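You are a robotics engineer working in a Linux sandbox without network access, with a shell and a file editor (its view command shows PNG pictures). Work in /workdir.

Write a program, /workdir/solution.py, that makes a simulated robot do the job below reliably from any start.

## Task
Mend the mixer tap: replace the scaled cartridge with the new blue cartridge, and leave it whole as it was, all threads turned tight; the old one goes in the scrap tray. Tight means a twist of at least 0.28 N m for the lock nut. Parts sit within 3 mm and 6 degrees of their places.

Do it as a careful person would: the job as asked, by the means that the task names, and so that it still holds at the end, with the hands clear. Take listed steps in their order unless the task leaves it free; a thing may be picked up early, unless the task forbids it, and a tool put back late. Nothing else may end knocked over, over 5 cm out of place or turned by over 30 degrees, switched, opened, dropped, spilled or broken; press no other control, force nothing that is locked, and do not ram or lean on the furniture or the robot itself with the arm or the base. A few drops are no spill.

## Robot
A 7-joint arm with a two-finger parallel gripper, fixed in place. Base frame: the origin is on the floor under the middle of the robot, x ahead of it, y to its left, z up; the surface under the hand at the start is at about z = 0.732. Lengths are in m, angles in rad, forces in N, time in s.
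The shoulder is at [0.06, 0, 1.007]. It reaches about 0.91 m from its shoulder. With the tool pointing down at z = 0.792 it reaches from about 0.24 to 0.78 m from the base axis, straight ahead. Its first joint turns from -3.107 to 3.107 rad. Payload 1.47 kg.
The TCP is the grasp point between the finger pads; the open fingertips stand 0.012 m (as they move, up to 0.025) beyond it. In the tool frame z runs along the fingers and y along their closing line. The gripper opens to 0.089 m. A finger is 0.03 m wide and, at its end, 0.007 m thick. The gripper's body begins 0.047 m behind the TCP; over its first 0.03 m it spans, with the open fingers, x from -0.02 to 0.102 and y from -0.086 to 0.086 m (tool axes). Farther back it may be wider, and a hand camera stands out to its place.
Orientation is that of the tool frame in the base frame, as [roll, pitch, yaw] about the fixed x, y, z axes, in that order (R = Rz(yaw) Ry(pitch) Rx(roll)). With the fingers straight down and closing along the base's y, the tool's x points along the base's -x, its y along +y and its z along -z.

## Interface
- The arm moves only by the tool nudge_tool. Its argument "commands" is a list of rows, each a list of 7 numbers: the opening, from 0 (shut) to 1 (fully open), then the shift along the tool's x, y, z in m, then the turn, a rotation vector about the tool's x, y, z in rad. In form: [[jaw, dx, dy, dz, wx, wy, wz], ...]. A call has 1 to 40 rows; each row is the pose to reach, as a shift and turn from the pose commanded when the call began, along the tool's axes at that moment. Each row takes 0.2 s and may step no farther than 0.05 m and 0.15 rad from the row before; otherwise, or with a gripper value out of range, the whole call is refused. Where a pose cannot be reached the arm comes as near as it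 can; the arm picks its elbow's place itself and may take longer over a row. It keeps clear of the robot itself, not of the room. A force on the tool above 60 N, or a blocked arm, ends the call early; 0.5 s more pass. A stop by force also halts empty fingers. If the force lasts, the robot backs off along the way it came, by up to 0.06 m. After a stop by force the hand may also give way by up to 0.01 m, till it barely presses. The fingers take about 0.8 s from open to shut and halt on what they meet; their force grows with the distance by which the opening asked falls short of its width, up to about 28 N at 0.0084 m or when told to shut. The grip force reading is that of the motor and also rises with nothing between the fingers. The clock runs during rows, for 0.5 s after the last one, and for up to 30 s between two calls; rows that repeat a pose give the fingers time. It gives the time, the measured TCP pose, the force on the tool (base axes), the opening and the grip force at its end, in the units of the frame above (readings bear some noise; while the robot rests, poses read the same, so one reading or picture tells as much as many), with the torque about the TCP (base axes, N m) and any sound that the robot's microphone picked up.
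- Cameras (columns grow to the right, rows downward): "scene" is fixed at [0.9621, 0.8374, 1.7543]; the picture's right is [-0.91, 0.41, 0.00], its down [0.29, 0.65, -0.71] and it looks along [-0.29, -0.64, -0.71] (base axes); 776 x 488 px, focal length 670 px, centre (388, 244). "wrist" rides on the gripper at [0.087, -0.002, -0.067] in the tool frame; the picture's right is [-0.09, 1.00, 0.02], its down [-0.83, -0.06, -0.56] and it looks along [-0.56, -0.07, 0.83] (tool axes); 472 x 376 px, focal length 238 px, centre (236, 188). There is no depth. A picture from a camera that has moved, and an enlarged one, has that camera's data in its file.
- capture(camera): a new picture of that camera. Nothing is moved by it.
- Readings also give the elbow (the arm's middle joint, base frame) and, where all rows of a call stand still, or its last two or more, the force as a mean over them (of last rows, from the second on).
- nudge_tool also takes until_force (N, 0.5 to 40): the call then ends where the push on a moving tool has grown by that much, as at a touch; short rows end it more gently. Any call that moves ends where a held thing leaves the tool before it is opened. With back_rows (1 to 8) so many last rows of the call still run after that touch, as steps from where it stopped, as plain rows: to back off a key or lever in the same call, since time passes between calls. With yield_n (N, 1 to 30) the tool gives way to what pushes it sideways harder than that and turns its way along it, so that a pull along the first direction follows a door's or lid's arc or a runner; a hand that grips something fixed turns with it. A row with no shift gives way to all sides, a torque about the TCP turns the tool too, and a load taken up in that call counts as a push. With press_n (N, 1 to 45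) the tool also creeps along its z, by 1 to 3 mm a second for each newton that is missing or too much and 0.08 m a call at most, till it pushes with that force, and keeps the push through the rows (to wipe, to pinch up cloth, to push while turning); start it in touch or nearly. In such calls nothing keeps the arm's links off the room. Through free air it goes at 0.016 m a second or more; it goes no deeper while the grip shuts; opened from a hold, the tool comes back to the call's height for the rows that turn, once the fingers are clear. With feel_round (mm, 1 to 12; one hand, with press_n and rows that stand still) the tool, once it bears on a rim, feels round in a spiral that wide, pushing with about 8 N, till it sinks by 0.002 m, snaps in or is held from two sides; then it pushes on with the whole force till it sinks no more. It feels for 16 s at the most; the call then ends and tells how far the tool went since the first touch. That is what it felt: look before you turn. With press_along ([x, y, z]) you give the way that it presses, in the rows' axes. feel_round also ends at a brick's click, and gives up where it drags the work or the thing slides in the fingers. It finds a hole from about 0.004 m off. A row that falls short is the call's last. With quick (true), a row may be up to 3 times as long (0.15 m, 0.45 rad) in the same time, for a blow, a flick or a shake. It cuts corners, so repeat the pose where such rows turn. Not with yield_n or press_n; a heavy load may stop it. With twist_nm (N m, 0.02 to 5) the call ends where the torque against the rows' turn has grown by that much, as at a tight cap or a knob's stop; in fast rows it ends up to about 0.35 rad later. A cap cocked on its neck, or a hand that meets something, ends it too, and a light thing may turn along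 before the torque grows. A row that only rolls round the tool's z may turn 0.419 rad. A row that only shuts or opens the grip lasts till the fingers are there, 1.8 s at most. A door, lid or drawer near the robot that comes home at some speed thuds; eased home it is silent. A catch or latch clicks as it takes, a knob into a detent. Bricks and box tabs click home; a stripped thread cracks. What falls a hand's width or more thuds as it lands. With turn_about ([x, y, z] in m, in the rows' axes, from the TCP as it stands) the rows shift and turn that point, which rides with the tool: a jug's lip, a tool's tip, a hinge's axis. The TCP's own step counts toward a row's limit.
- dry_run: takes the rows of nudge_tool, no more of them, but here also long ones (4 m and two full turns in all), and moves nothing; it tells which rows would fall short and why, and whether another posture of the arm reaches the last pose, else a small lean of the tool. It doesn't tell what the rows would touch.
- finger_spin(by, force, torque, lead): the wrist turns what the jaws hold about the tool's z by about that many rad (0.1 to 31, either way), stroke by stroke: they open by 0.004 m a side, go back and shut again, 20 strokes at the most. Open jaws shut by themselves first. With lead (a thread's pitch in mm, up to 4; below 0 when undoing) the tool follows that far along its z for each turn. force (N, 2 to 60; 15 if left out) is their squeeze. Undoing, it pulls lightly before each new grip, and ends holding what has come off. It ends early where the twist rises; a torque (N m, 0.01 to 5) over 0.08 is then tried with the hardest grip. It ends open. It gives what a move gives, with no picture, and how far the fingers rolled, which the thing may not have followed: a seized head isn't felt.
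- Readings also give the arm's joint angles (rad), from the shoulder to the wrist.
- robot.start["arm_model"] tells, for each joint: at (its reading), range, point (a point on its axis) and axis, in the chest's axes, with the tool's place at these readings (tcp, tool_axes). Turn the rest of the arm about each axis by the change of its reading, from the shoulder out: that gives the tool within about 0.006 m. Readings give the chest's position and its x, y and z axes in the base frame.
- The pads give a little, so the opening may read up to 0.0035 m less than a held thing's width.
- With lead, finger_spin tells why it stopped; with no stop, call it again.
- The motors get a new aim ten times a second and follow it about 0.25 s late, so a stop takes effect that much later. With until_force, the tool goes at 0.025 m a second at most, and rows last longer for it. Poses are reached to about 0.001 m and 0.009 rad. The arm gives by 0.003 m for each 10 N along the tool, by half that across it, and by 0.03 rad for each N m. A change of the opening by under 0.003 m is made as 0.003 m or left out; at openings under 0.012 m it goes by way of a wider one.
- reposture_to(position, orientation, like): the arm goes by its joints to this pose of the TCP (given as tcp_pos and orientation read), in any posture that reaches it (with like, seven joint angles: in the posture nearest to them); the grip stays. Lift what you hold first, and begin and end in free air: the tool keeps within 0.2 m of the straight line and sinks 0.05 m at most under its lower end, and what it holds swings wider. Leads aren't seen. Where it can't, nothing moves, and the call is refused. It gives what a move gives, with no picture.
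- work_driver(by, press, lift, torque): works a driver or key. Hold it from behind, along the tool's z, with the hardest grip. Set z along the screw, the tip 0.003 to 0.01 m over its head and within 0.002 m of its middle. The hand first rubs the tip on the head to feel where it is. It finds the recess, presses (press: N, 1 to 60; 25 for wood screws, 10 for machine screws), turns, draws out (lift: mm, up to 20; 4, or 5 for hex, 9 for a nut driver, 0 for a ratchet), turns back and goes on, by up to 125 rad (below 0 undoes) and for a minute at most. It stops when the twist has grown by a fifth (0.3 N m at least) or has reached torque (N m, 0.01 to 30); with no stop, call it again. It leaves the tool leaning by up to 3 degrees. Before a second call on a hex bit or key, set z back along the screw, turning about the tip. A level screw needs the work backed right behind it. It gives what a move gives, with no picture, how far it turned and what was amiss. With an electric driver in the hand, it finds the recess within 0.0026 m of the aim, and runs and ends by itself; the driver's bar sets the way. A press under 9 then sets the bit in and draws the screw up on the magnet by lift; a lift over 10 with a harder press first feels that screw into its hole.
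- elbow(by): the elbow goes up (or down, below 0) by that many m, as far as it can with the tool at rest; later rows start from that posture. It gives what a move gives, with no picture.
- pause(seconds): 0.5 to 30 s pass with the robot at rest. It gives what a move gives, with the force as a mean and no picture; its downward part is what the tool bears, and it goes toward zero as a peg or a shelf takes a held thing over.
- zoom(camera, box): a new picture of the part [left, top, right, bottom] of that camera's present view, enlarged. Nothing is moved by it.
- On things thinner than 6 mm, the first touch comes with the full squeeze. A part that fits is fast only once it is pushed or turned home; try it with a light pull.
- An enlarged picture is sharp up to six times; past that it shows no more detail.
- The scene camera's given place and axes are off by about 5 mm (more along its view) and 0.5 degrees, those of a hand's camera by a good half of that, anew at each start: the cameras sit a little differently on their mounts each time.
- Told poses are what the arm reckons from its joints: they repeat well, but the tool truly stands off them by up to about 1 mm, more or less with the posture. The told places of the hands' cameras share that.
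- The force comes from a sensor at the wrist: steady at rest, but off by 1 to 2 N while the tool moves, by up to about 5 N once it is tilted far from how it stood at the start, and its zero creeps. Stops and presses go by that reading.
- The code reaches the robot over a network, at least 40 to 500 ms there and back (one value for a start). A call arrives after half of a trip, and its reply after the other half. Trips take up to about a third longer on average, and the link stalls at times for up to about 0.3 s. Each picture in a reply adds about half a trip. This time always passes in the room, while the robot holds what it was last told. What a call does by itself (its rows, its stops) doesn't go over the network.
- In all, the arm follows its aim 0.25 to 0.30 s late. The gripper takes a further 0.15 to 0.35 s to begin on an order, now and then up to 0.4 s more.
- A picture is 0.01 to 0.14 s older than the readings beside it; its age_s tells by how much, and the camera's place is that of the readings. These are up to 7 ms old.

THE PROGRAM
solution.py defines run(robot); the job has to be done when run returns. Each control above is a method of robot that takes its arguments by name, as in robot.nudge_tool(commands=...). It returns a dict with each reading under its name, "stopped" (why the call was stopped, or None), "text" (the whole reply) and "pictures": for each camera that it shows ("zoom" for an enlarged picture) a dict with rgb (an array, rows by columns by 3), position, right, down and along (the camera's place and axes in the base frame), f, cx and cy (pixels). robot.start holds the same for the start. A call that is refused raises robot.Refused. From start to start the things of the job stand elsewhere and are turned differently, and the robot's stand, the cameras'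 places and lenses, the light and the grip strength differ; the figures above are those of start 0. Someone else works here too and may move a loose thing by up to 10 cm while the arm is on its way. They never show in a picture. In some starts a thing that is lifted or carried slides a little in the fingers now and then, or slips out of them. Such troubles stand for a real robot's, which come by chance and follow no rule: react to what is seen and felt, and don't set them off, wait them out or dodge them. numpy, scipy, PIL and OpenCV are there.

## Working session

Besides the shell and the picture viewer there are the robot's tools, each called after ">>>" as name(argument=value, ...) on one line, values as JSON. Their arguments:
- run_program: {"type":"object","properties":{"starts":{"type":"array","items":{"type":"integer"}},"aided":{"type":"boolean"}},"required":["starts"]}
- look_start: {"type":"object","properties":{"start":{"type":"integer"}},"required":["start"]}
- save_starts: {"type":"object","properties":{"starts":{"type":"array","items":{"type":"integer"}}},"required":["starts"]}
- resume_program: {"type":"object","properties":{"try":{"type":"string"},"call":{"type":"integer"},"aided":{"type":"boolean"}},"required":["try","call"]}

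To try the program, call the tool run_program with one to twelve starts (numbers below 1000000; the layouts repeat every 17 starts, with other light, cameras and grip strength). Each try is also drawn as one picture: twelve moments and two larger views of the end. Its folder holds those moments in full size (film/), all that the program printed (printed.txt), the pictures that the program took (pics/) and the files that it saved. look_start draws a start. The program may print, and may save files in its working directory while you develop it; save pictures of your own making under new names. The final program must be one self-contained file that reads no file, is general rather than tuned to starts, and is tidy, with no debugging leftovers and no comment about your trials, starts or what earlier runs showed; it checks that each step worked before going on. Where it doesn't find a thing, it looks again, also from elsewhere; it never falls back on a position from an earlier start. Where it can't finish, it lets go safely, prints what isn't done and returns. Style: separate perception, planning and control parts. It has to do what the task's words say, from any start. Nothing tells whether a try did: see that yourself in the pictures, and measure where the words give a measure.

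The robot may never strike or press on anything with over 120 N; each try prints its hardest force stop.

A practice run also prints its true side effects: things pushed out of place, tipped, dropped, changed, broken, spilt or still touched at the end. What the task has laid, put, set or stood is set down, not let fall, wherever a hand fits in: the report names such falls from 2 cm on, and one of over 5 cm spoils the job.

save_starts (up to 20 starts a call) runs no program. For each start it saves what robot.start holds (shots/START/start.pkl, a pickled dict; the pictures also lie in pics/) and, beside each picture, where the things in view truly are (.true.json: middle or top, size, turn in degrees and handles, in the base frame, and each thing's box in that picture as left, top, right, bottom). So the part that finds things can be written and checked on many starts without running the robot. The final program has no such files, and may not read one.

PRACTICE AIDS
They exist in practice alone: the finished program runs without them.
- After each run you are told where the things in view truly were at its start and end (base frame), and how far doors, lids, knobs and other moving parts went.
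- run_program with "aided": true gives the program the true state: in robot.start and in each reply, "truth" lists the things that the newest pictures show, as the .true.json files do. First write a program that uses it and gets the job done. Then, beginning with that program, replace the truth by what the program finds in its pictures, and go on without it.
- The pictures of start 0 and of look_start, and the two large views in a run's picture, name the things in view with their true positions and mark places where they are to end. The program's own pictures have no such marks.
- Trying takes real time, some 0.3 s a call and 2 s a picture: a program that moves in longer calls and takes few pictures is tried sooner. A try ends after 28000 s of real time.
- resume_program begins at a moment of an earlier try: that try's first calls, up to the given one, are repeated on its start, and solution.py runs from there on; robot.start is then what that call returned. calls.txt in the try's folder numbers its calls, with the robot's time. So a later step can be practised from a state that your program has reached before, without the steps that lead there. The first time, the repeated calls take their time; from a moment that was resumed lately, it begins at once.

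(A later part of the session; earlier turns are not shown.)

View /workdir/pics/a.png

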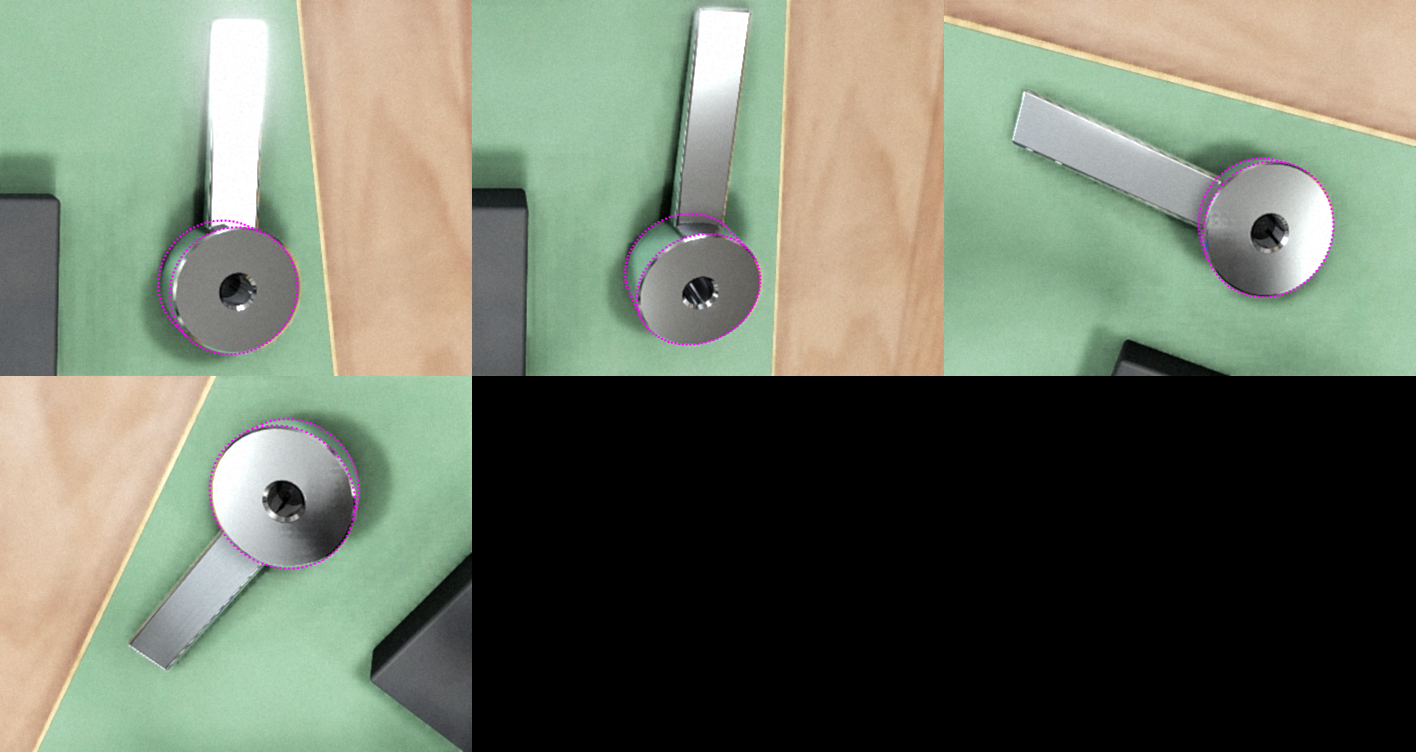

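```bash
cd /workdir && ls && wc -l src/* && cat build.sh && cat src/a_base.py src/a_parts.py
```

```text
__pycache__
build.sh
dev.py
e.py
lg.py
lib.py
mkres.py
mont.py
o1.txt
o2.txt
pics
rep.py
runs
shots
sl.sh
solution.py
sp.py
sp2.py
src
src_old
st.py
start0
t1.py
t10.py
t11.py
t12.py
t13.py
t14.py
t15.py
t16.py
t17.py
t18.py
t2.py
t3.py
t4.py
t5.py
t6.py
t7.py
t8.py
t9.py
u1.py
u2.py
u3.py
u4.py
u5.py
x1.py
xlib.py
    87 src/a_base.py
   118 src/a_parts.py
   138 src/b_dots.py
   133 src/b_find.py
   159 src/b_fit.py
   114 src/b_map.py
   150 src/c_plan.py
   246 src/d_arm.py
    53 src/d_hand.py
   453 src/e_job.py
   171 src/e_scout.py
     1 src/order.txt
    69 src/x_aided.py
    51 src/x_collect.py
    69 src/x_dev.py
    40 src/x_drop.py
     8 src/x_p.py
     8 src/x_t.py
     4 src/z_run.py
  2072 total
#!/bin/bash
cd /workdir/src; cat $(cat order.txt) "$@" > ../solution.py; python3 -m pyflakes ../solution.py 2>/dev/null | head; python3 -m py_compile ../solution.py
"""Replace the cartridge of a mixer tap and put the tap together again.

Parts of the program: geometry, perception, planning, control, and the job.
"""
import math
from contextlib import suppress
from dataclasses import dataclass

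import cv2
import numpy as np
from scipy import ndimage, optimize
from scipy.spatial.transform import Rotation

# ----------------------------------------------------------------------------
# Geometry
# ----------------------------------------------------------------------------

LEVEL, UP = np.eye(3)[:2], np.eye(3)[2]
SHOULDER = np.array([0.06, 0.0, 1.007])
FULL_OPENING = 0.089
ROUGH_TABLE_Z = 0.732


class Failure(Exception):
    """The job cannot be finished."""


class Mishap(Exception):
    """A step went wrong in a way that another attempt may put right."""


def unit(v):
    return v / np.linalg.norm(v, axis=-1, keepdims=True)


def wrap(angle, period=2 * math.pi):
    return (angle + period / 2) % period - period / 2


def heading(angle):
    return np.array([math.cos(angle), math.sin(angle), 0.0])


def turn(rotvec):
    return Rotation.from_rotvec(rotvec).as_matrix()


def turn_between(first, second):
    """Rotation vector (base axes) that takes one orientation to the other."""
    return Rotation.from_matrix(second @ first.T).as_rotvec()


def at_height(point, z):
    return np.array([point[0], point[1], z])


def apart(first, second):
    """The level distance between two points."""
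    return math.hypot(first[0] - second[0], first[1] - second[1])


def azimuth(point):
    return math.atan2(point[1] - SHOULDER[1], point[0] - SHOULDER[0])


def radius(point):
    return apart(point, SHOULDER)


def polar(r, angle, z):
    return at_height(SHOULDER + r * heading(angle), z)


def facing(point, yaw):
    """The same yaw, counted from the outward heading at a point as the wrist turns."""
    return azimuth(point) + wrap(yaw - azimuth(point))


def tool_axes(yaw, lean=0.0):
    """Tool pointing down with its x towards yaw; lean tips the fingers that way."""
    c, s = math.cos(yaw), math.sin(yaw)
    return np.array([[c, s, 0], [s, -c, 0], [0, 0, -1.0]]) @ turn([0, lean, 0])


def finger_length(opening):
    """How far the fingertips stand beyond the TCP."""
    return math.sqrt(0.055 ** 2 - ((opening - 0.017) / 2) ** 2) - 0.0297


@dataclass
class Pose:
    """A place and axes. For a part: the middle of its underside, z up, x along a handle."""
    position: np.ndarray
    axes: np.ndarray

    @staticmethod
    def upright(position, yaw=0.0):
        return Pose(np.array(position, float), turn(yaw * UP))

    @property
    def yaw(self):
        return math.atan2(self.axes[1, 0], self.axes[0, 0])

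    @property
    def tilt(self):
        return math.acos(np.clip(self.axes[2, 2], -1, 1))

    def apply(self, points):
        return self.position + np.asarray(points) @ self.axes.T

    def __mul__(self, other):
        return Pose(self.apply(other.position), self.axes @ other.axes)

    def inverse(self):
        return Pose(-self.axes.T @ self.position, self.axes.T)

    def shifted(self, shift):
        return Pose(self.position + shift, self.axes)


# ----------------------------------------------------------------------------
# The tap's make. Sizes are nominal; the scale of the tap at hand is measured.
# ----------------------------------------------------------------------------

DOT_RADIUS, DOT_GAP = 0.0018, 0.02512
HUB_TOP, RIM, SPOUT_TOP, PLATE_TOP = 0.168, 0.120, 0.089, 0.022
HANDLE_LENGTH = 0.094
PITCH = 0.0015
BOARD_THICKNESS = 0.010
TRAY_RADIUS, TRAY_HEIGHT, TRAY_FLOOR, TRAY_AREA = 0.068, 0.021, 0.004, 0.004

# Half sections, anticlockwise: radius (mm), height (mm), shows as an edge, has lobes.
BODY_PROFILE = [(25.8, 110, 0, 0), (25.8, 120, 1, 0), (20.2, 120, 1, 0), (20.2, 110, 0, 0)]
LEVER_PROFILE = [(0, 0, 0, 0), (23, 0.4, 1, 0), (23, 21, 1, 0), (20.4, 23.9, 1, 0), (0, 23.9, 0, 0)]
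DOME_PROFILE = [(26, 0, 1, 0), (26, 16, 1, 0), (24, 20, 0, 0), (20, 22, 0, 0), (9.3, 22, 1, 0),
                (9.1, 16.5, 1, 0), (22, 16, 0, 0), (24, 0, 1, 0)]
NUT_PROFILE = [(17.5, 0, 0, 0), (18.3, 1.6, 1, 0), (20, 6.1, 0, 0), (20.2, 19, 1, 1),
               (19.2, 20, 0, 1), (12.8, 20, 1, 1), (12.9, 1.6, 1, 0), (14.4, 0, 0, 0)]
CARTRIDGE_PROFILE = [(0, 0, 0, 0), (17, 0, 0, 0), (18.3, 2.2, 1, 0), (18.3, 8.1, 1, 0),
                     (18.3, 39.1, 1, 0), (12.7, 40.2, 1, 0), (12.65, 58.4, 1, 0),
                     (11.5, 59.5, 1, 0), (7.2, 59.4, 1, 0), (7.3, 68.7, 1, 0), (5.1, 69, 0, 0),
                     (5.1, 84.3, 0, 0), (4.2, 85.4, 1, 0), (0, 85.4, 0, 0)]


@dataclass(eq=False)
class Part:
    name: str
    profile: list
    radius: float           # of its widest round
    height: float
    grip_width: float
    grip_height: float      # of the fingertips over its foot
    seat: float             # height of its foot over the board when it is in place
    entry: float            # the same, just before it meets the tap
    pose: Pose = None       # None while it is in the hand
    seated: bool = True     # it is in its place in the tap
    astray: bool = False    # it has to be looked for
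    turned: float = 0.0     # its yaw on the tap

    def middle(self, pose):
        return pose.apply(self.height / 2 * UP)


class Bench:
    """What is known of the things on the table."""

    def __init__(self, tap, scale, ground):
        self.tap, self.scale, self.ground, self.tray = tap, scale, ground, None
        self.first_yaw = tap.yaw
        table = [("lever", LEVER_PROFILE, 0.023, 0.024, 0.046, 0.004, 0.144, 0.166),
                 ("dome", DOME_PROFILE, 0.026, 0.022, 0.052, 0.003, 0.120, 0.145),
                 ("nut", NUT_PROFILE, 0.0208, 0.020, 0.041, 0.009, 0.114, 0.141),
                 ("old cartridge", CARTRIDGE_PROFILE, 0.0183, 0.0855, 0.025, 0.043, 0.075, 0.125),
                 ("new cartridge", CARTRIDGE_PROFILE, 0.0183, 0.0855, 0.025, 0.043, 0.075, 0.125)]
        self.parts = [Part(name, profile, *(scale * size for size in sizes))
                      for name, profile, *sizes in table]
        self.lever, self.dome, self.nut, self.old, self.new = self.parts
        self.new.seated, self.new.astray = False, True
        self.place_tap(tap)

    def place_tap(self, pose):
        self.tap = pose
        for part in self.stack():
            part.pose = self.seat(part)

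    def seat(self, part):
        return self.tap * Pose.upright(part.seat * UP, part.turned)

    def stack(self):
        return [part for part in self.parts if part.seated]

    def level(self, height):
        """The point on the tap's axis at a nominal height over the board."""
        return self.tap.position + height * self.scale * UP

    def on_tap(self, pose):
        return apart(pose.position, self.tap.position) < 0.012

    def lowest(self, part, pose):
        """The height of a part's lowest point at a pose."""
        section = np.array(part.profile)[:, :2] * self.scale / 1000
        return pose.position[2] + (section @ [-math.sin(pose.tilt), math.cos(pose.tilt)]).min()

    def others(self, part):
        return [p for p in self.parts if p is not part and p.pose is not None]
```

```bash
cd /workdir && cat src/c_plan.py src/d_arm.py
```

```text
# ----------------------------------------------------------------------------
# Planning
# ----------------------------------------------------------------------------

WRIST_REACH = 0.618     # from the shoulder, with the elbow still well over the leaflet
FINGER_GAP = 0.018      # the opening beyond a part's width, coming and going


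def hand_points(opening):
    """Points on the outside of the fingers, the gripper's body and the camera (tool frame)."""
    fingers = [[x, side * (opening / 2 + out), z] for x in (-0.015, 0, 0.015) for side in (-1, 1)
               for out, z in ((0, 0.024), (0.007, 0.024), (0.014, 0.008), (0.02, -0.012),
                              (0.036, -0.03), (0.042, -0.047))]
    camera = [[x, y, -0.047] for x in (0.045, 0.075, 0.104) for y in (-0.03, 0, 0.03)]
    body = [at_height(0.05 * heading(angle), z)
            for angle in np.radians(np.arange(0, 360, 45)) for z in (-0.077, -0.16)]
    return np.array(fingers + camera + body)


def wrist_distance(tcp, along):
    """Distance from the shoulder to the wrist, for a tool that points along a direction."""
    flange = tcp - 0.247 * along - SHOULDER
    axial = np.sum(flange * along, -1, keepdims=True)
    return np.hypot(axial[..., 0], np.linalg.norm(flange - axial * along, axis=-1) - 0.076)


def within_reach(tcp, axes):
    """The point itself, or the nearest one towards the shoulder that the arm reaches."""
    while wrist_distance(tcp, axes[:, 2]) > WRIST_REACH + 0.022 and radius(tcp) > 0.3:
        tcp = tcp - 0.002 * heading(azimuth(tcp))
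    return tcp


def holding_pose(in_hand, foot, yaw):
    """The tool's pose, near a yaw, that stands a part so held upright at foot."""
    axes = tool_axes(yaw)
    axis = axes @ in_hand.axes[:, 2]
    swing = np.cross(axis, UP)
    axes = turn(swing / np.sinc(math.acos(np.clip(axis[2], -0.999, 1)) / math.pi)) @ axes
    return Pose(foot - axes @ in_hand.position, axes)


class Planner:
    """Chooses spots and tool poses that keep the hand clear of all else."""

    def __init__(self, bench):
        self.bench, ground, tap = bench, bench.ground, bench.tap
        known = (ground.near_line(tap.apply([-0.02, 0, 0]), tap.apply([0.06, 0, 0]), 0.10)
                 | ground.near_line(bench.tray, bench.tray, TRAY_RADIUS + 0.015)
                 | ground.near_line(bench.new.pose.position, bench.new.pose.position, 0.05))
        self.from_unknown = ground.distance_from(~ground.bare & ~known)
        self.from_step = np.abs(ground.distance_from(ground.on_board > 0))

    def obstacles(self, part):
        """All but a part, as upright blocks: (top's middle, yaw, half sizes, rounding)."""
        bench, tap, scale = self.bench, self.bench.tap, self.bench.scale
        yield bench.level(RIM), 0.0, (0, 0), 0.026 * scale
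        for ahead, top, half in ((0.061, SPOUT_TOP, (0.061, 0.014)), (0.022, PLATE_TOP, (0.08, 0.0625))):
            yield tap.apply(scale * np.array([ahead, 0, top])), tap.yaw, scale * np.array(half), 0.0
        yield bench.tray + (TRAY_HEIGHT - TRAY_FLOOR) * UP, 0.0, (0, 0), TRAY_RADIUS
        if part is not bench.old:
            yield bench.tray + bench.old.height * UP, 0.0, (0, 0), bench.old.radius
        for other in bench.others(part):
            foot, head = other.pose.position, other.pose.apply(other.height * UP)
            top = max(foot[2], head[2]) + other.radius * math.sin(other.pose.tilt)
            yield (at_height((foot + head) / 2, top), math.atan2(*(head - foot)[1::-1]),
                   (apart(foot, head) / 2, 0), other.radius)
            if other is bench.lever:
                half = HANDLE_LENGTH * scale / 2
                yield at_height(other.pose.apply([half, 0, 0]), top), other.pose.yaw, (half, 0.01), 0.0

    def clearance(self, points, part):
        """How far each point lies from everything but a part."""
        room = self.bench.ground.read(self.from_unknown, points)
        room = room + 0.3 * (points[..., 2] - self.bench.tap.position[2])
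        for top, yaw, half, rounding in self.obstacles(part):
            local = (points - top) @ turn(yaw * UP)
            beside = np.linalg.norm(np.maximum(np.abs(local[..., :2]) - half, 0), axis=-1)
            room = np.minimum(room, np.maximum(beside - rounding, local[..., 2]))
        return room

    def parking_spot(self, part, in_hand):
        """A free and level spot for a held part, and the tool's yaw there."""
        bench, ground = self.bench, self.bench.ground
        cells = ground.cells[::3, ::3].reshape(-1, 2)
        spots = np.c_[cells, np.full(len(cells), ground.board_z - BOARD_THICKNESS)]
        distance = np.linalg.norm(spots - bench.tap.position, axis=1)
        keep = (distance < 0.48) & (np.linalg.norm(cells - SHOULDER[:2], axis=1) > 0.42)
        keep &= self.clearance(spots, part) > part.radius
        spots, distance = spots[keep], distance[keep]
        foot = circle(1.1 * part.radius, 0.0, 8)[0]
        if part is bench.lever:
            handle = np.sign(in_hand.axes[0, 0]) * HANDLE_LENGTH * bench.scale
            foot = np.vstack([foot] + [[k * handle / 4, y, 0] for k in (2, 3, 4) for y in (-0.01, 0.01)])
        tool = holding_pose(in_hand, np.zeros(3), 0.0)
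        hand = np.vstack([foot, tool.apply(hand_points(2 * part.radius + FINGER_GAP + 0.006))])
        comfort = 0.012 * ground.read(ground.on_board, spots) - 0.05 * distance
        outward = np.arctan2(*(spots - SHOULDER).T[1::-1])
        best_score, best = -np.inf, None
        for offset in np.radians(np.arange(-135, 136, 22.5)) if len(spots) else ():
            swing = turn((outward + offset)[:, None] * UP).transpose(0, 2, 1)
            room = np.minimum(self.clearance(spots[:, None] + hand @ swing, part).min(1),
                              3 * ground.read(self.from_step, spots[:, None] + foot @ swing).min(1) - 0.02)
            reach = wrist_distance(spots + tool.position @ swing, tool.axes[:, 2] @ swing)
            score = np.minimum(room, 0.035) + comfort - 0.001 * abs(offset)
            score[(room < 0.005) | (reach > WRIST_REACH - 0.01)] = -np.inf
            if score.max() > best_score:
                best_score, best = score.max(), (spots[score.argmax()], offset)
        if best is None:
            raise Failure(f"there is no free spot for the {part.name}")
        spot, offset = best
        return at_height(spot, ground.support(spot)), azimuth(spot) + offset

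    def grip_point(self, part, pose, axes):
        """Where the TCP goes to grip a part with the tool so turned."""
        along, axis = axes[:, 2], pose.axes[:, 2]
        askew = np.linalg.norm(np.cross(along, axis))
        tips = pose.apply((part.grip_height + 0.013 * askew + 0.008) * UP) + 0.008 * along
        if self.bench.on_tap(pose):
            tips[2] = max(tips[2], self.bench.level(RIM)[2] + 0.003)
        return tips - finger_length(part.grip_width) * along

    def approach(self, part, pose, shunned=()):
        """The tool's yaw and lean for gripping a part at a pose, away from shunned yaws."""
        outward, axis = azimuth(pose.position), pose.axes[:, 2]
        if part is self.bench.lever:
            yaws = pose.yaw + np.array([0, math.pi])
        elif math.sin(pose.tilt) > 0.2:
            yaws = math.atan2(axis[1], axis[0]) + np.array([0, math.pi])
        else:
            yaws = outward + np.radians(np.arange(-135, 136, 15))
        hand = hand_points(2 * part.radius + FINGER_GAP)
        best_score, best = -np.inf, None
        for yaw in (facing(pose.position, yaw) for yaw in yaws if abs(wrap(yaw - outward)) < 2.8):
            for lean in np.radians(np.arange(-25, 41, 5)):
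                axes = tool_axes(yaw, lean)
                tcp = self.grip_point(part, pose, axes)
                points = Pose(tcp, axes).apply(hand)
                room = self.clearance(points, part).min()
                score = (min(room, 0.02) + 3 * min(room, 0.004) - 0.002 * abs(yaw - outward)
                         - 0.02 * abs(lean) - 0.03 * np.linalg.norm(axes[:, 2] + axis)
                         - 0.01 * sum(abs(wrap(yaw - old, math.pi)) < 0.4 for old in shunned)
                         - 0.012 * (part is self.bench.lever and math.cos(yaw - pose.yaw) < 0))
                if wrist_distance(tcp, axes[:, 2]) < WRIST_REACH and score > best_score:
                    best_score, best = score, (yaw, lean)
        if best is None:
            raise Failure(f"the place of the {part.name} is out of reach")
        return best


# ----------------------------------------------------------------------------
# Control: the arm, the gripper and the cameras
# ----------------------------------------------------------------------------

TOUCH_RETREAT = 0.012


class Arm:
    """Absolute moves on top of nudge_tool, whose rows count from the last aim."""

    def __init__(self, robot):
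        self.robot = robot
        self.reply = robot.start
        self.jaw, self.gripping, self.snaps = 1.0, False, 0
        self.aim, self.aim_axes = self.position, self.axes
        self.doubt = np.ones(2)
        self.force_zero, self.torque_zero = np.zeros(3), np.zeros(3)

    @property
    def position(self):
        return np.array(self.reply["tcp_pos"], float)

    @property
    def axes(self):
        return Rotation.from_euler("xyz", self.reply["orientation"]).as_matrix()

    @property
    def pose(self):
        return Pose(self.position, self.axes)

    @property
    def lean(self):
        return math.asin(np.clip(self.aim_axes[2, 0], -1, 1))

    @property
    def yaw(self):
        """The aimed yaw, counted on through full turns as the wrist joint is."""
        by_joint = azimuth(self.aim) - self.reply["joint angles"][6]
        y = self.aim_axes[:, 1]
        return by_joint + wrap(math.atan2(y[0], -y[1]) - by_joint)

    @property
    def opening(self):
        return float(self.reply["grip_width"])

    @property
    def empty(self):
        return self.opening < 0.005

    @property
    def force(self):
        return np.array(self.reply["contact_force"], float) - self.force_zero

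    @property
    def torque(self):
        return np.array(self.reply["wrist_torque"], float) - self.torque_zero

    def tare(self):
        self.force_zero = np.array(self.reply["contact_force"], float)
        self.torque_zero = np.array(self.reply["wrist_torque"], float)

    def run(self, poses, **stops):
        """One call through these poses; says whether it was stopped early."""
        rows = [[self.jaw, *(self.aim_axes.T @ (p - self.aim)),
                 *Rotation.from_matrix(self.aim_axes.T @ axes).as_rotvec()] for p, axes in poses]
        self.reply = self.robot.nudge_tool(commands=np.array(rows).tolist(), **stops)
        cut_short = bool(self.reply["stopped"]) or "out of reach" in self.reply["text"]
        self.snaps += "snap" in self.reply["text"]
        if self.gripping and "left the tool" in self.reply["text"]:
            self.reply = self.robot.pause(seconds=1.0)
        if "on the row's line" in self.reply["text"]:
            way = poses[-1][0] - self.aim
            self.aim = self.aim + way * ((self.position - self.aim) @ way) / (way @ way + 1e-12)
            self.doubt[0] += 0.3
        elif cut_short:
            self.aim, self.aim_axes, self.doubt = self.position, self.axes, np.ones(2) * 4
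        else:
            self.doubt += [20 * np.linalg.norm(poses[-1][0] - self.aim) ** 2 + 0.02, 0.02]
            self.aim, self.aim_axes = poses[-1]
            if np.linalg.norm(self.force) < 2.0 and np.linalg.norm(self.torque) < 0.2:
                self.blend_in_reading()
        if self.gripping and self.empty:
            raise Mishap("a part slipped out of the fingers")
        return cut_short

    def blend_in_reading(self):
        """Unloaded, the reading scatters round the aim: use it to correct the aim."""
        gain = self.doubt / (self.doubt + 1)
        self.aim = self.aim + gain[0] * (self.position - self.aim)
        self.aim_axes = turn(gain[1] * turn_between(self.aim_axes, self.axes)) @ self.aim_axes
        self.doubt *= 1 - gain

    def follow(self, waypoints, step=0.035, turn_step=0.13, **stops):
        """Go through (position, axes) waypoints; says whether it was stopped early."""
        poses, here, axes = [], self.aim, self.aim_axes
        for goal, goal_axes in waypoints:
            swing = turn_between(axes, goal_axes)
            count = max(1, math.ceil(max(np.linalg.norm(goal - here) / step,
                                         np.linalg.norm(swing) / turn_step)))
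            poses += [(here + (goal - here) * k / count, turn(swing * k / count) @ axes)
                      for k in range(1, count + 1)]
            here, axes = goal, goal_axes
        while poses:
            count = 1
            while (count < min(len(poses), 40)
                   and np.linalg.norm(turn_between(self.aim_axes, poses[count][1])) < 2.9):
                count += 1
            if self.run(poses[:count], **stops):
                return True
            poses = poses[count:]
        return False

    def go(self, waypoints, **pace):
        """Go through waypoints in free air. Empty fingers that spring back are no hindrance."""
        stopped = self.follow(waypoints, **pace)
        if stopped and not self.gripping and "left the tool" in self.reply["text"]:
            stopped = self.follow(waypoints, **pace)
        if stopped and np.linalg.norm(waypoints[-1][0] - self.aim) > 0.004:
            raise Mishap("the arm was stopped on its way")

    def move(self, position, axes=None, **pace):
        self.go([(position, self.aim_axes if axes is None else axes)], **pace)

    def sweep(self, position, yaw, lean=0.0):
        """Move round the shoulder, turning the wrist the way that its joint allows."""
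        start = np.array([radius(self.aim), azimuth(self.aim), self.aim[2], self.yaw, self.lean])
        end = np.array([radius(position), start[1] + wrap(azimuth(position) - start[1]),
                        position[2], yaw, lean])
        count = 1 + int(max(abs(end[1] - start[1]) / 0.15, abs(end[3] - start[3]) / 0.5))
        stages = np.linspace(start, end, count + 1)[1:]
        self.go([(within_reach(polar(*s[:3]), tool_axes(*s[3:])), tool_axes(*s[3:])) for s in stages])

    def rise(self, z, **pace):
        if self.aim[2] < z - 0.002:
            self.move(within_reach(at_height(self.aim, z), self.aim_axes), **pace)

    def set_opening(self, opening):
        self.jaw = float(np.clip(opening / FULL_OPENING, 0, 1))
        self.run([(self.aim, self.aim_axes)] * 2)

    def close_in(self, position, axes=None):
        """Come down on a pose, taking out the error that shows shortly before it."""
        self.move(position + 0.006 * UP, axes, step=0.02)
        self.move(at_height(self.aim + position - self.position, position[2]))

    def feel(self, way, force=3.0, step=0.002):
        """Go this way at most; says whether something was met."""
        return self.follow([(self.aim + way, self.aim_axes)], step=step, until_force=force)

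    def touch(self, start, opening, depth):
        """The height at which the fingertips, coming down from start, meet something."""
        self.set_opening(opening)
        self.close_in(start + finger_length(opening) * UP)
        self.tare()
        if not self.feel(-depth * UP):
            raise Mishap("nothing was felt where a part should be")
        height = self.position[2] - finger_length(opening)
        self.move(self.aim + TOUCH_RETREAT * UP)
        return height

    def slide(self, distance, force_limit, step=0.004):
        """Pull up or push down, giving way to the sides; true once that far or snapped home."""
        way, start, load = math.copysign(1, distance), self.position[2], self.force[2]
        outward, snaps = heading(azimuth(self.aim)), self.snaps
        for _ in range(25 + int(abs(distance) / step)):
            left = abs(distance) - way * (self.position[2] - start)
            if left < 0.0003 or self.snaps > snaps:
                return True
            if -way * self.force[2] > force_limit:
                break
            # A growing upright load bends the arm outwards or inwards.
            side = 0.0003 * self.force - 0.00015 * np.clip(self.force[2] - load, -5, 5) * outward
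            load = self.force[2]
            spare = 0.0005 * (1.1 * force_limit + 0.5 + way * load)
            goal = self.aim + at_height(side, way * min(step, left + 0.002, spare))
            if self.follow([(goal, self.aim_axes)], step=0.002):
                break
        return self.snaps > snaps

    def relax(self):
        """Move the aim so that the hand neither pushes nor pulls on what it grips."""
        if abs(self.force[2]) > 3:
            self.move(self.position, step=0.006)
        for _ in range(3):
            if np.linalg.norm(self.force) < 1.8:
                break
            self.move(self.aim + self.force * [0.0003, 0.0003, 0.0006], step=0.004)

    def screw(self, pivot, angle, pitch, turn_step, **stops):
        """Turn about an upright axis, rising with a right-hand thread."""
        stages = np.linspace(0, angle, 1 + math.ceil(abs(angle) / turn_step))[1:]
        return self.follow([(pivot + turn(a * UP) @ (self.aim - pivot) + a * pitch / math.tau * UP,
                             turn(a * UP) @ self.aim_axes) for a in stages], turn_step=0.4, **stops)

    def waggle(self, pivot, rotvec, sides):
        """Turn the tool to and fro about a pivot, and end as it began."""
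        swings = [turn(side * rotvec) for side in (*sides, 0)]
        self.run([(pivot + swing @ (self.aim - pivot), swing @ self.aim_axes) for swing in swings])

    def raise_elbow(self):
        try:
            self.reply = self.robot.elbow(by=0.3)
        except self.robot.Refused:
            pass


class Eyes:
    """Takes pictures, and knows how the hand camera sits on the tool."""

    def __init__(self, robot, arm):
        self.robot, self.arm = robot, arm
        self.wrist = View(robot.start["pictures"]["wrist"])
        self.scene = View(robot.start["pictures"]["scene"])
        self.mount_position = arm.axes.T @ (self.wrist.position - arm.position)
        self.mount_axes = arm.axes.T @ self.wrist.axes
        self.mount_error = np.zeros(6)

    def hand_view(self, picture):
        told = View(picture)
        axes = told.axes @ self.mount_axes.T
        tool = (told.position - axes @ self.mount_position, axes)
        return View(picture, tool).correct(self.mount_error)

    def look(self):
        return self.hand_view(self.robot.capture(camera="wrist")["pictures"]["wrist"])

    def look_at(self, point, reach):
        """An enlarged hand picture of all that lies within reach of a point."""
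        self.wrist.position = self.arm.position + self.arm.axes @ self.mount_position
        self.wrist.axes = self.arm.axes @ self.mount_axes
        box = zoom_box(self.wrist, point, reach)
        return self.hand_view(self.robot.zoom(camera="wrist", box=box)["pictures"]["zoom"])

    def overlook(self):
        return View(self.robot.capture(camera="scene")["pictures"]["scene"])


def zoom_box(view, point, reach):
    """A box of the picture's own proportions round a point, kept inside the picture."""
    size = np.array(view.rgb.shape[1::-1], float)
    share = np.clip(2 * view.f * reach / max(view.depth(point), 0.03) / size[1], 1 / 6, 1)
    corner = np.clip(view.project(point) - share * size / 2, 0, (1 - share) * size)
    return [int(round(v)) for v in (*corner, *(corner + share * size))]
```

```bash
cd /workdir && cat src/d_hand.py src/e_scout.py
```

```text
class Hand:
    """The gripper with what it holds, and its ways over the bench."""

    def __init__(self, arm, bench):
        self.arm, self.bench = arm, bench
        self.held, self.in_hand = None, None

    @property
    def held_pose(self):
        return self.arm.pose * self.in_hand

    def clear_height(self):
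        """A height of the TCP at which the hand and its load pass over the tap and its parts."""
        tops = [part.pose.apply(part.height * UP)[2] for part in self.bench.others(None)]
        hang = 0.026 if self.held is None else max(0.026, self.in_hand.position[2])
        return max(self.bench.level(RIM)[2], *tops) + hang + 0.022

    def travel(self, point, yaw, lean=0.0):
        """Up, round the shoulder on the outer of the two radii, and over a point."""
        arm, z = self.arm, self.clear_height()
        arm.rise(z)
        if radius(point) < radius(arm.aim) - 0.07:
            arm.sweep(polar(radius(arm.aim), azimuth(point), z), yaw, lean)
        elif radius(point) > radius(arm.aim) + 0.07:
            arm.sweep(polar(radius(point), azimuth(arm.aim), z), arm.yaw, arm.lean)
        arm.sweep(at_height(point, z), yaw, lean)

    def grip(self, part):
        arm = self.arm
        arm.tare()
        arm.set_opening(0)
        if not part.grip_width - 0.006 < arm.opening < 2 * part.radius + 0.003:
            arm.set_opening(2 * part.radius + FINGER_GAP)
            part.astray = not part.seated
            raise Mishap(f"the {part.name} was not gripped")
        in_hand = arm.pose.inverse() * part.pose
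        off_middle = in_hand.apply((part.grip_height + 0.008) * UP)[1]
        self.held, self.in_hand = part, in_hand.shifted([0, -off_middle, 0])
        part.pose, part.seated, arm.gripping = None, False, True

    def release(self):
        """Open the fingers and note where the part stays; a lost one has to be looked for."""
        arm, part, pose = self.arm, self.held, self.held_pose
        self.held, arm.gripping = None, False
        if arm.empty:
            part.pose = Pose(at_height(pose.position, self.bench.tap.position[2]), pose.axes)
            part.astray = True
        else:
            part.pose = pose
            part.seated = np.linalg.norm(pose.position - self.bench.seat(part).position) < 0.003
        arm.set_opening(2 * part.radius + FINGER_GAP)


# ----------------------------------------------------------------------------
# Control: moving the camera to find things
# ----------------------------------------------------------------------------

SURVEY_Z = 1.07


def lookouts(point):
    """Places to look at, with the wrist's turn: a point from two sides, then all round it."""
    around = [(point + 0.17 * heading(azimuth(point) + k * math.tau / 6), 0.0) for k in range(6)]
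    return [(point, 0.0), (point, 2.2)] + around


class Scout:
    """Looks for things and keeps the bench's record of them up to date."""

    def __init__(self, arm, eyes):
        self.arm, self.eyes = arm, eyes
        self.bench = self.hand = self.finder = None

    def look_down_on(self, point, offset, reach, ahead=0.04):
        """An enlarged picture from high over a point, with the TCP so far ahead of it."""
        place = point + ahead * heading(azimuth(point) + offset)
        self.arm.rise(SURVEY_Z)
        self.arm.sweep(polar(np.clip(radius(place), 0.42, 0.62), azimuth(place), SURVEY_Z),
                       azimuth(place) + offset, 0.25)
        return self.eyes.look_at(point, reach)

    def find_board(self):
        board = find_board(self.eyes.scene) or find_board(self.eyes.overlook())
        for angle in (0.4, 0.9, -0.1, -0.6, 1.4):
            if board is not None:
                return board
            board = find_board(self.look_down_on(polar(0.6, angle, ROUGH_TABLE_Z), 0.0, 1.0))
        raise Failure("the work board was not found")

    def survey(self, board):
        """Wide pictures of the board and the table on both sides of it."""
        views = []
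        self.arm.rise(SURVEY_Z)
        for offset in (-0.5, 0.5, 0.0):
            angle = azimuth(board.position) + offset
            reach = min(radius(board.position) - 0.06 - 0.1 * abs(offset), 0.62)
            self.arm.sweep(polar(reach, angle, SURVEY_Z), angle, 0.45)
            views.append(self.eyes.look())
        self.arm.raise_elbow()
        return views

    def first_sighting(self, board):
        """A picture that shows the dots on the lever, their pixels, and the hub's rough height."""
        hub = board.position - 0.035 * heading(azimuth(board.position)) + HUB_TOP * UP
        for near, offset in lookouts(hub):
            view = self.look_down_on(near, offset, 0.1)
            dots = find_dots(view, near, 0.13)
            if dots is not None:
                return view, dots, hub[2]
        raise Failure("the tap's lever was not found")

    def measure_tap(self, board):
        """The tap's pose and scale, by the lever's dots seen from all sides and a touch."""
        arm, eyes = self.arm, self.eyes
        view, dots, hub_z = self.first_sighting(board)
        red, blue = view.on_level(dots, hub_z)
        fit = np.r_[(red + blue) / 2, math.atan2(*(red - blue)[1::-1]) + math.pi / 2,
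                    DOT_GAP, np.zeros(6)]
        sightings = [(view, dots)]
        places = ((-1.5, 0.085, 0), (-1.5, 0.035, 0), (0, 0.035, 0), (2.7, 0.035, 0),
                  (1.5, 0.07, 0.06), (1.5, 0.035, 0), (0.7, 0.05, 0.03), (-0.7, 0.05, 0.03),
                  (-2.3, 0.05, 0.03))
        for offset, above, back in places:
            yaw = azimuth(fit) + offset
            arm.sweep(fit[:3] + (above if len(sightings) > 1 else 0.085) * UP - back * heading(yaw), yaw)
            view = eyes.look_at(fit[:3], 0.035)
            dots = find_dots(view, fit[:3], 0.04)
            if dots is not None:
                sightings.append((view, dots))
                fit = calibrate(sightings, fit)
                eyes.mount_error = fit[5:]
            if len(sightings) == 7:
                break
        if len(sightings) < 4:
            raise Mishap("the dots on the lever did not show from enough sides")
        hub_z = arm.touch(fit[:3] + 0.008 * UP, 0.0, 0.02)
        fit = calibrate(sightings, fit, hub_z)
        eyes.mount_error, scale = fit[5:], fit[4] / DOT_GAP
        return Pose.upright(at_height(fit, hub_z - HUB_TOP * scale), fit[3]), scale

    def explore(self):
        """Find and measure the tap, the tray and the new cartridge."""
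        board = self.find_board()
        views = self.survey(board)
        tap, scale = self.measure_tap(board)
        board.position[2] = tap.position[2]
        views = [view.correct(self.eyes.mount_error) for view in views]
        self.bench = bench = Bench(tap, scale, TableMap(views, board))
        self.hand, self.finder = Hand(self.arm, bench), Finder(bench)
        self.track_tap()
        bench.lever.turned = wrap(tap.yaw - bench.tap.yaw)

        def roughly(mask, height, least_area):
            places = [place for view in views[::-1] + [self.eyes.scene] for place in
                      coloured_things(view, mask(view.rgb), tap.position[2] + height, least_area)
                      if 0.08 < apart(place, tap.position) < 0.5]
            return at_height((places + [board.position])[0], tap.position[2])

        bench.tray = roughly(red_mask, 0.015, TRAY_AREA)
        bench.new.pose = Pose.upright(roughly(blue_mask, 0.035, 0.0005))
        self.find_tray()
        self.find(bench.new)

    def track_tap(self, yaw=None, lean=0.0):
        """Measure where the tap stands now, with the camera right over it."""
        bench, hand = self.bench, self.hand
        for attempt in range(3):
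            way = facing(bench.tap.position, bench.tap.yaw - 0.7 * attempt) if yaw is None else yaw
            aside = 0.06 * (hand.held is bench.lever) + 0.015 * attempt
            hand.travel(bench.tap.position - 0.052 * heading(way) + aside * heading(way - math.pi / 2),
                        way, lean)
            view = self.eyes.look_at(bench.level(0.135), 0.048)
            pose = self.finder.tap(view, 0.012)
            if pose is not None:
                bench.place_tap(pose)
                return view
            pose = self.finder.tap(self.look_down_on(bench.level(RIM), attempt, 0.13), 0.12)
            bench.place_tap(pose or bench.tap)
        raise Mishap("the tap was not found again")

    def find_tray(self):
        """Find the tray, and measure it from where neither the hand nor its load hides it."""
        bench = self.bench
        for near, offset in lookouts(bench.tray):
            for _ in range(4):
                view = self.look_down_on(near, offset, 0.25, ahead=-0.08)
                places = coloured_things(view, red_mask(view.rgb), near[2] + 0.014, TRAY_AREA)
                if not places:
                    break
                bench.tray = at_height(places[0], bench.ground.support(places[0]) + TRAY_FLOOR)
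                if apart(bench.tray, near) < 0.012:
                    return
                near = bench.tray
        raise Failure("the scrap tray was not found")

    def find(self, part):
        """Search for a part that fell or was moved, and measure it from two sides."""
        self.arm.set_opening(FULL_OPENING)
        for near, offset in lookouts(part.pose.position):
            view = self.look_down_on(near + 0.03 * UP, offset, 0.14)
            for guess in self.finder.candidates(view, part, near, 0.125)[:3]:
                views = [self.look_down_on(part.middle(guess), side, 0.055) for side in (-1.2, 1.2)]
                pose = self.finder.any_way_up(views, part, guess)
                if pose is not None:
                    part.pose, part.astray = pose, False
                    return
        raise Failure(f"the {part.name} was not found")

    def check_place(self, part):
        """Measure a lying part afresh; says whether it is still about where it was."""
        view = self.eyes.look_at(part.middle(part.pose), 0.03 + part.height / 2.5)
        pose = self.finder.resting(view, part)
        part.pose, part.astray = pose or part.pose, pose is None
        return pose is not None

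    def check_hold(self):
        """Measure how the held part sits in the fingers; says whether it could be seen."""
        hand, part = self.hand, self.hand.held
        view = self.eyes.look_at(part.middle(hand.held_pose), 0.03 + part.height / 3)
        in_hand = self.finder.in_hand(view, part, hand.in_hand)
        hand.in_hand = in_hand or hand.in_hand
        return in_hand is not None
```

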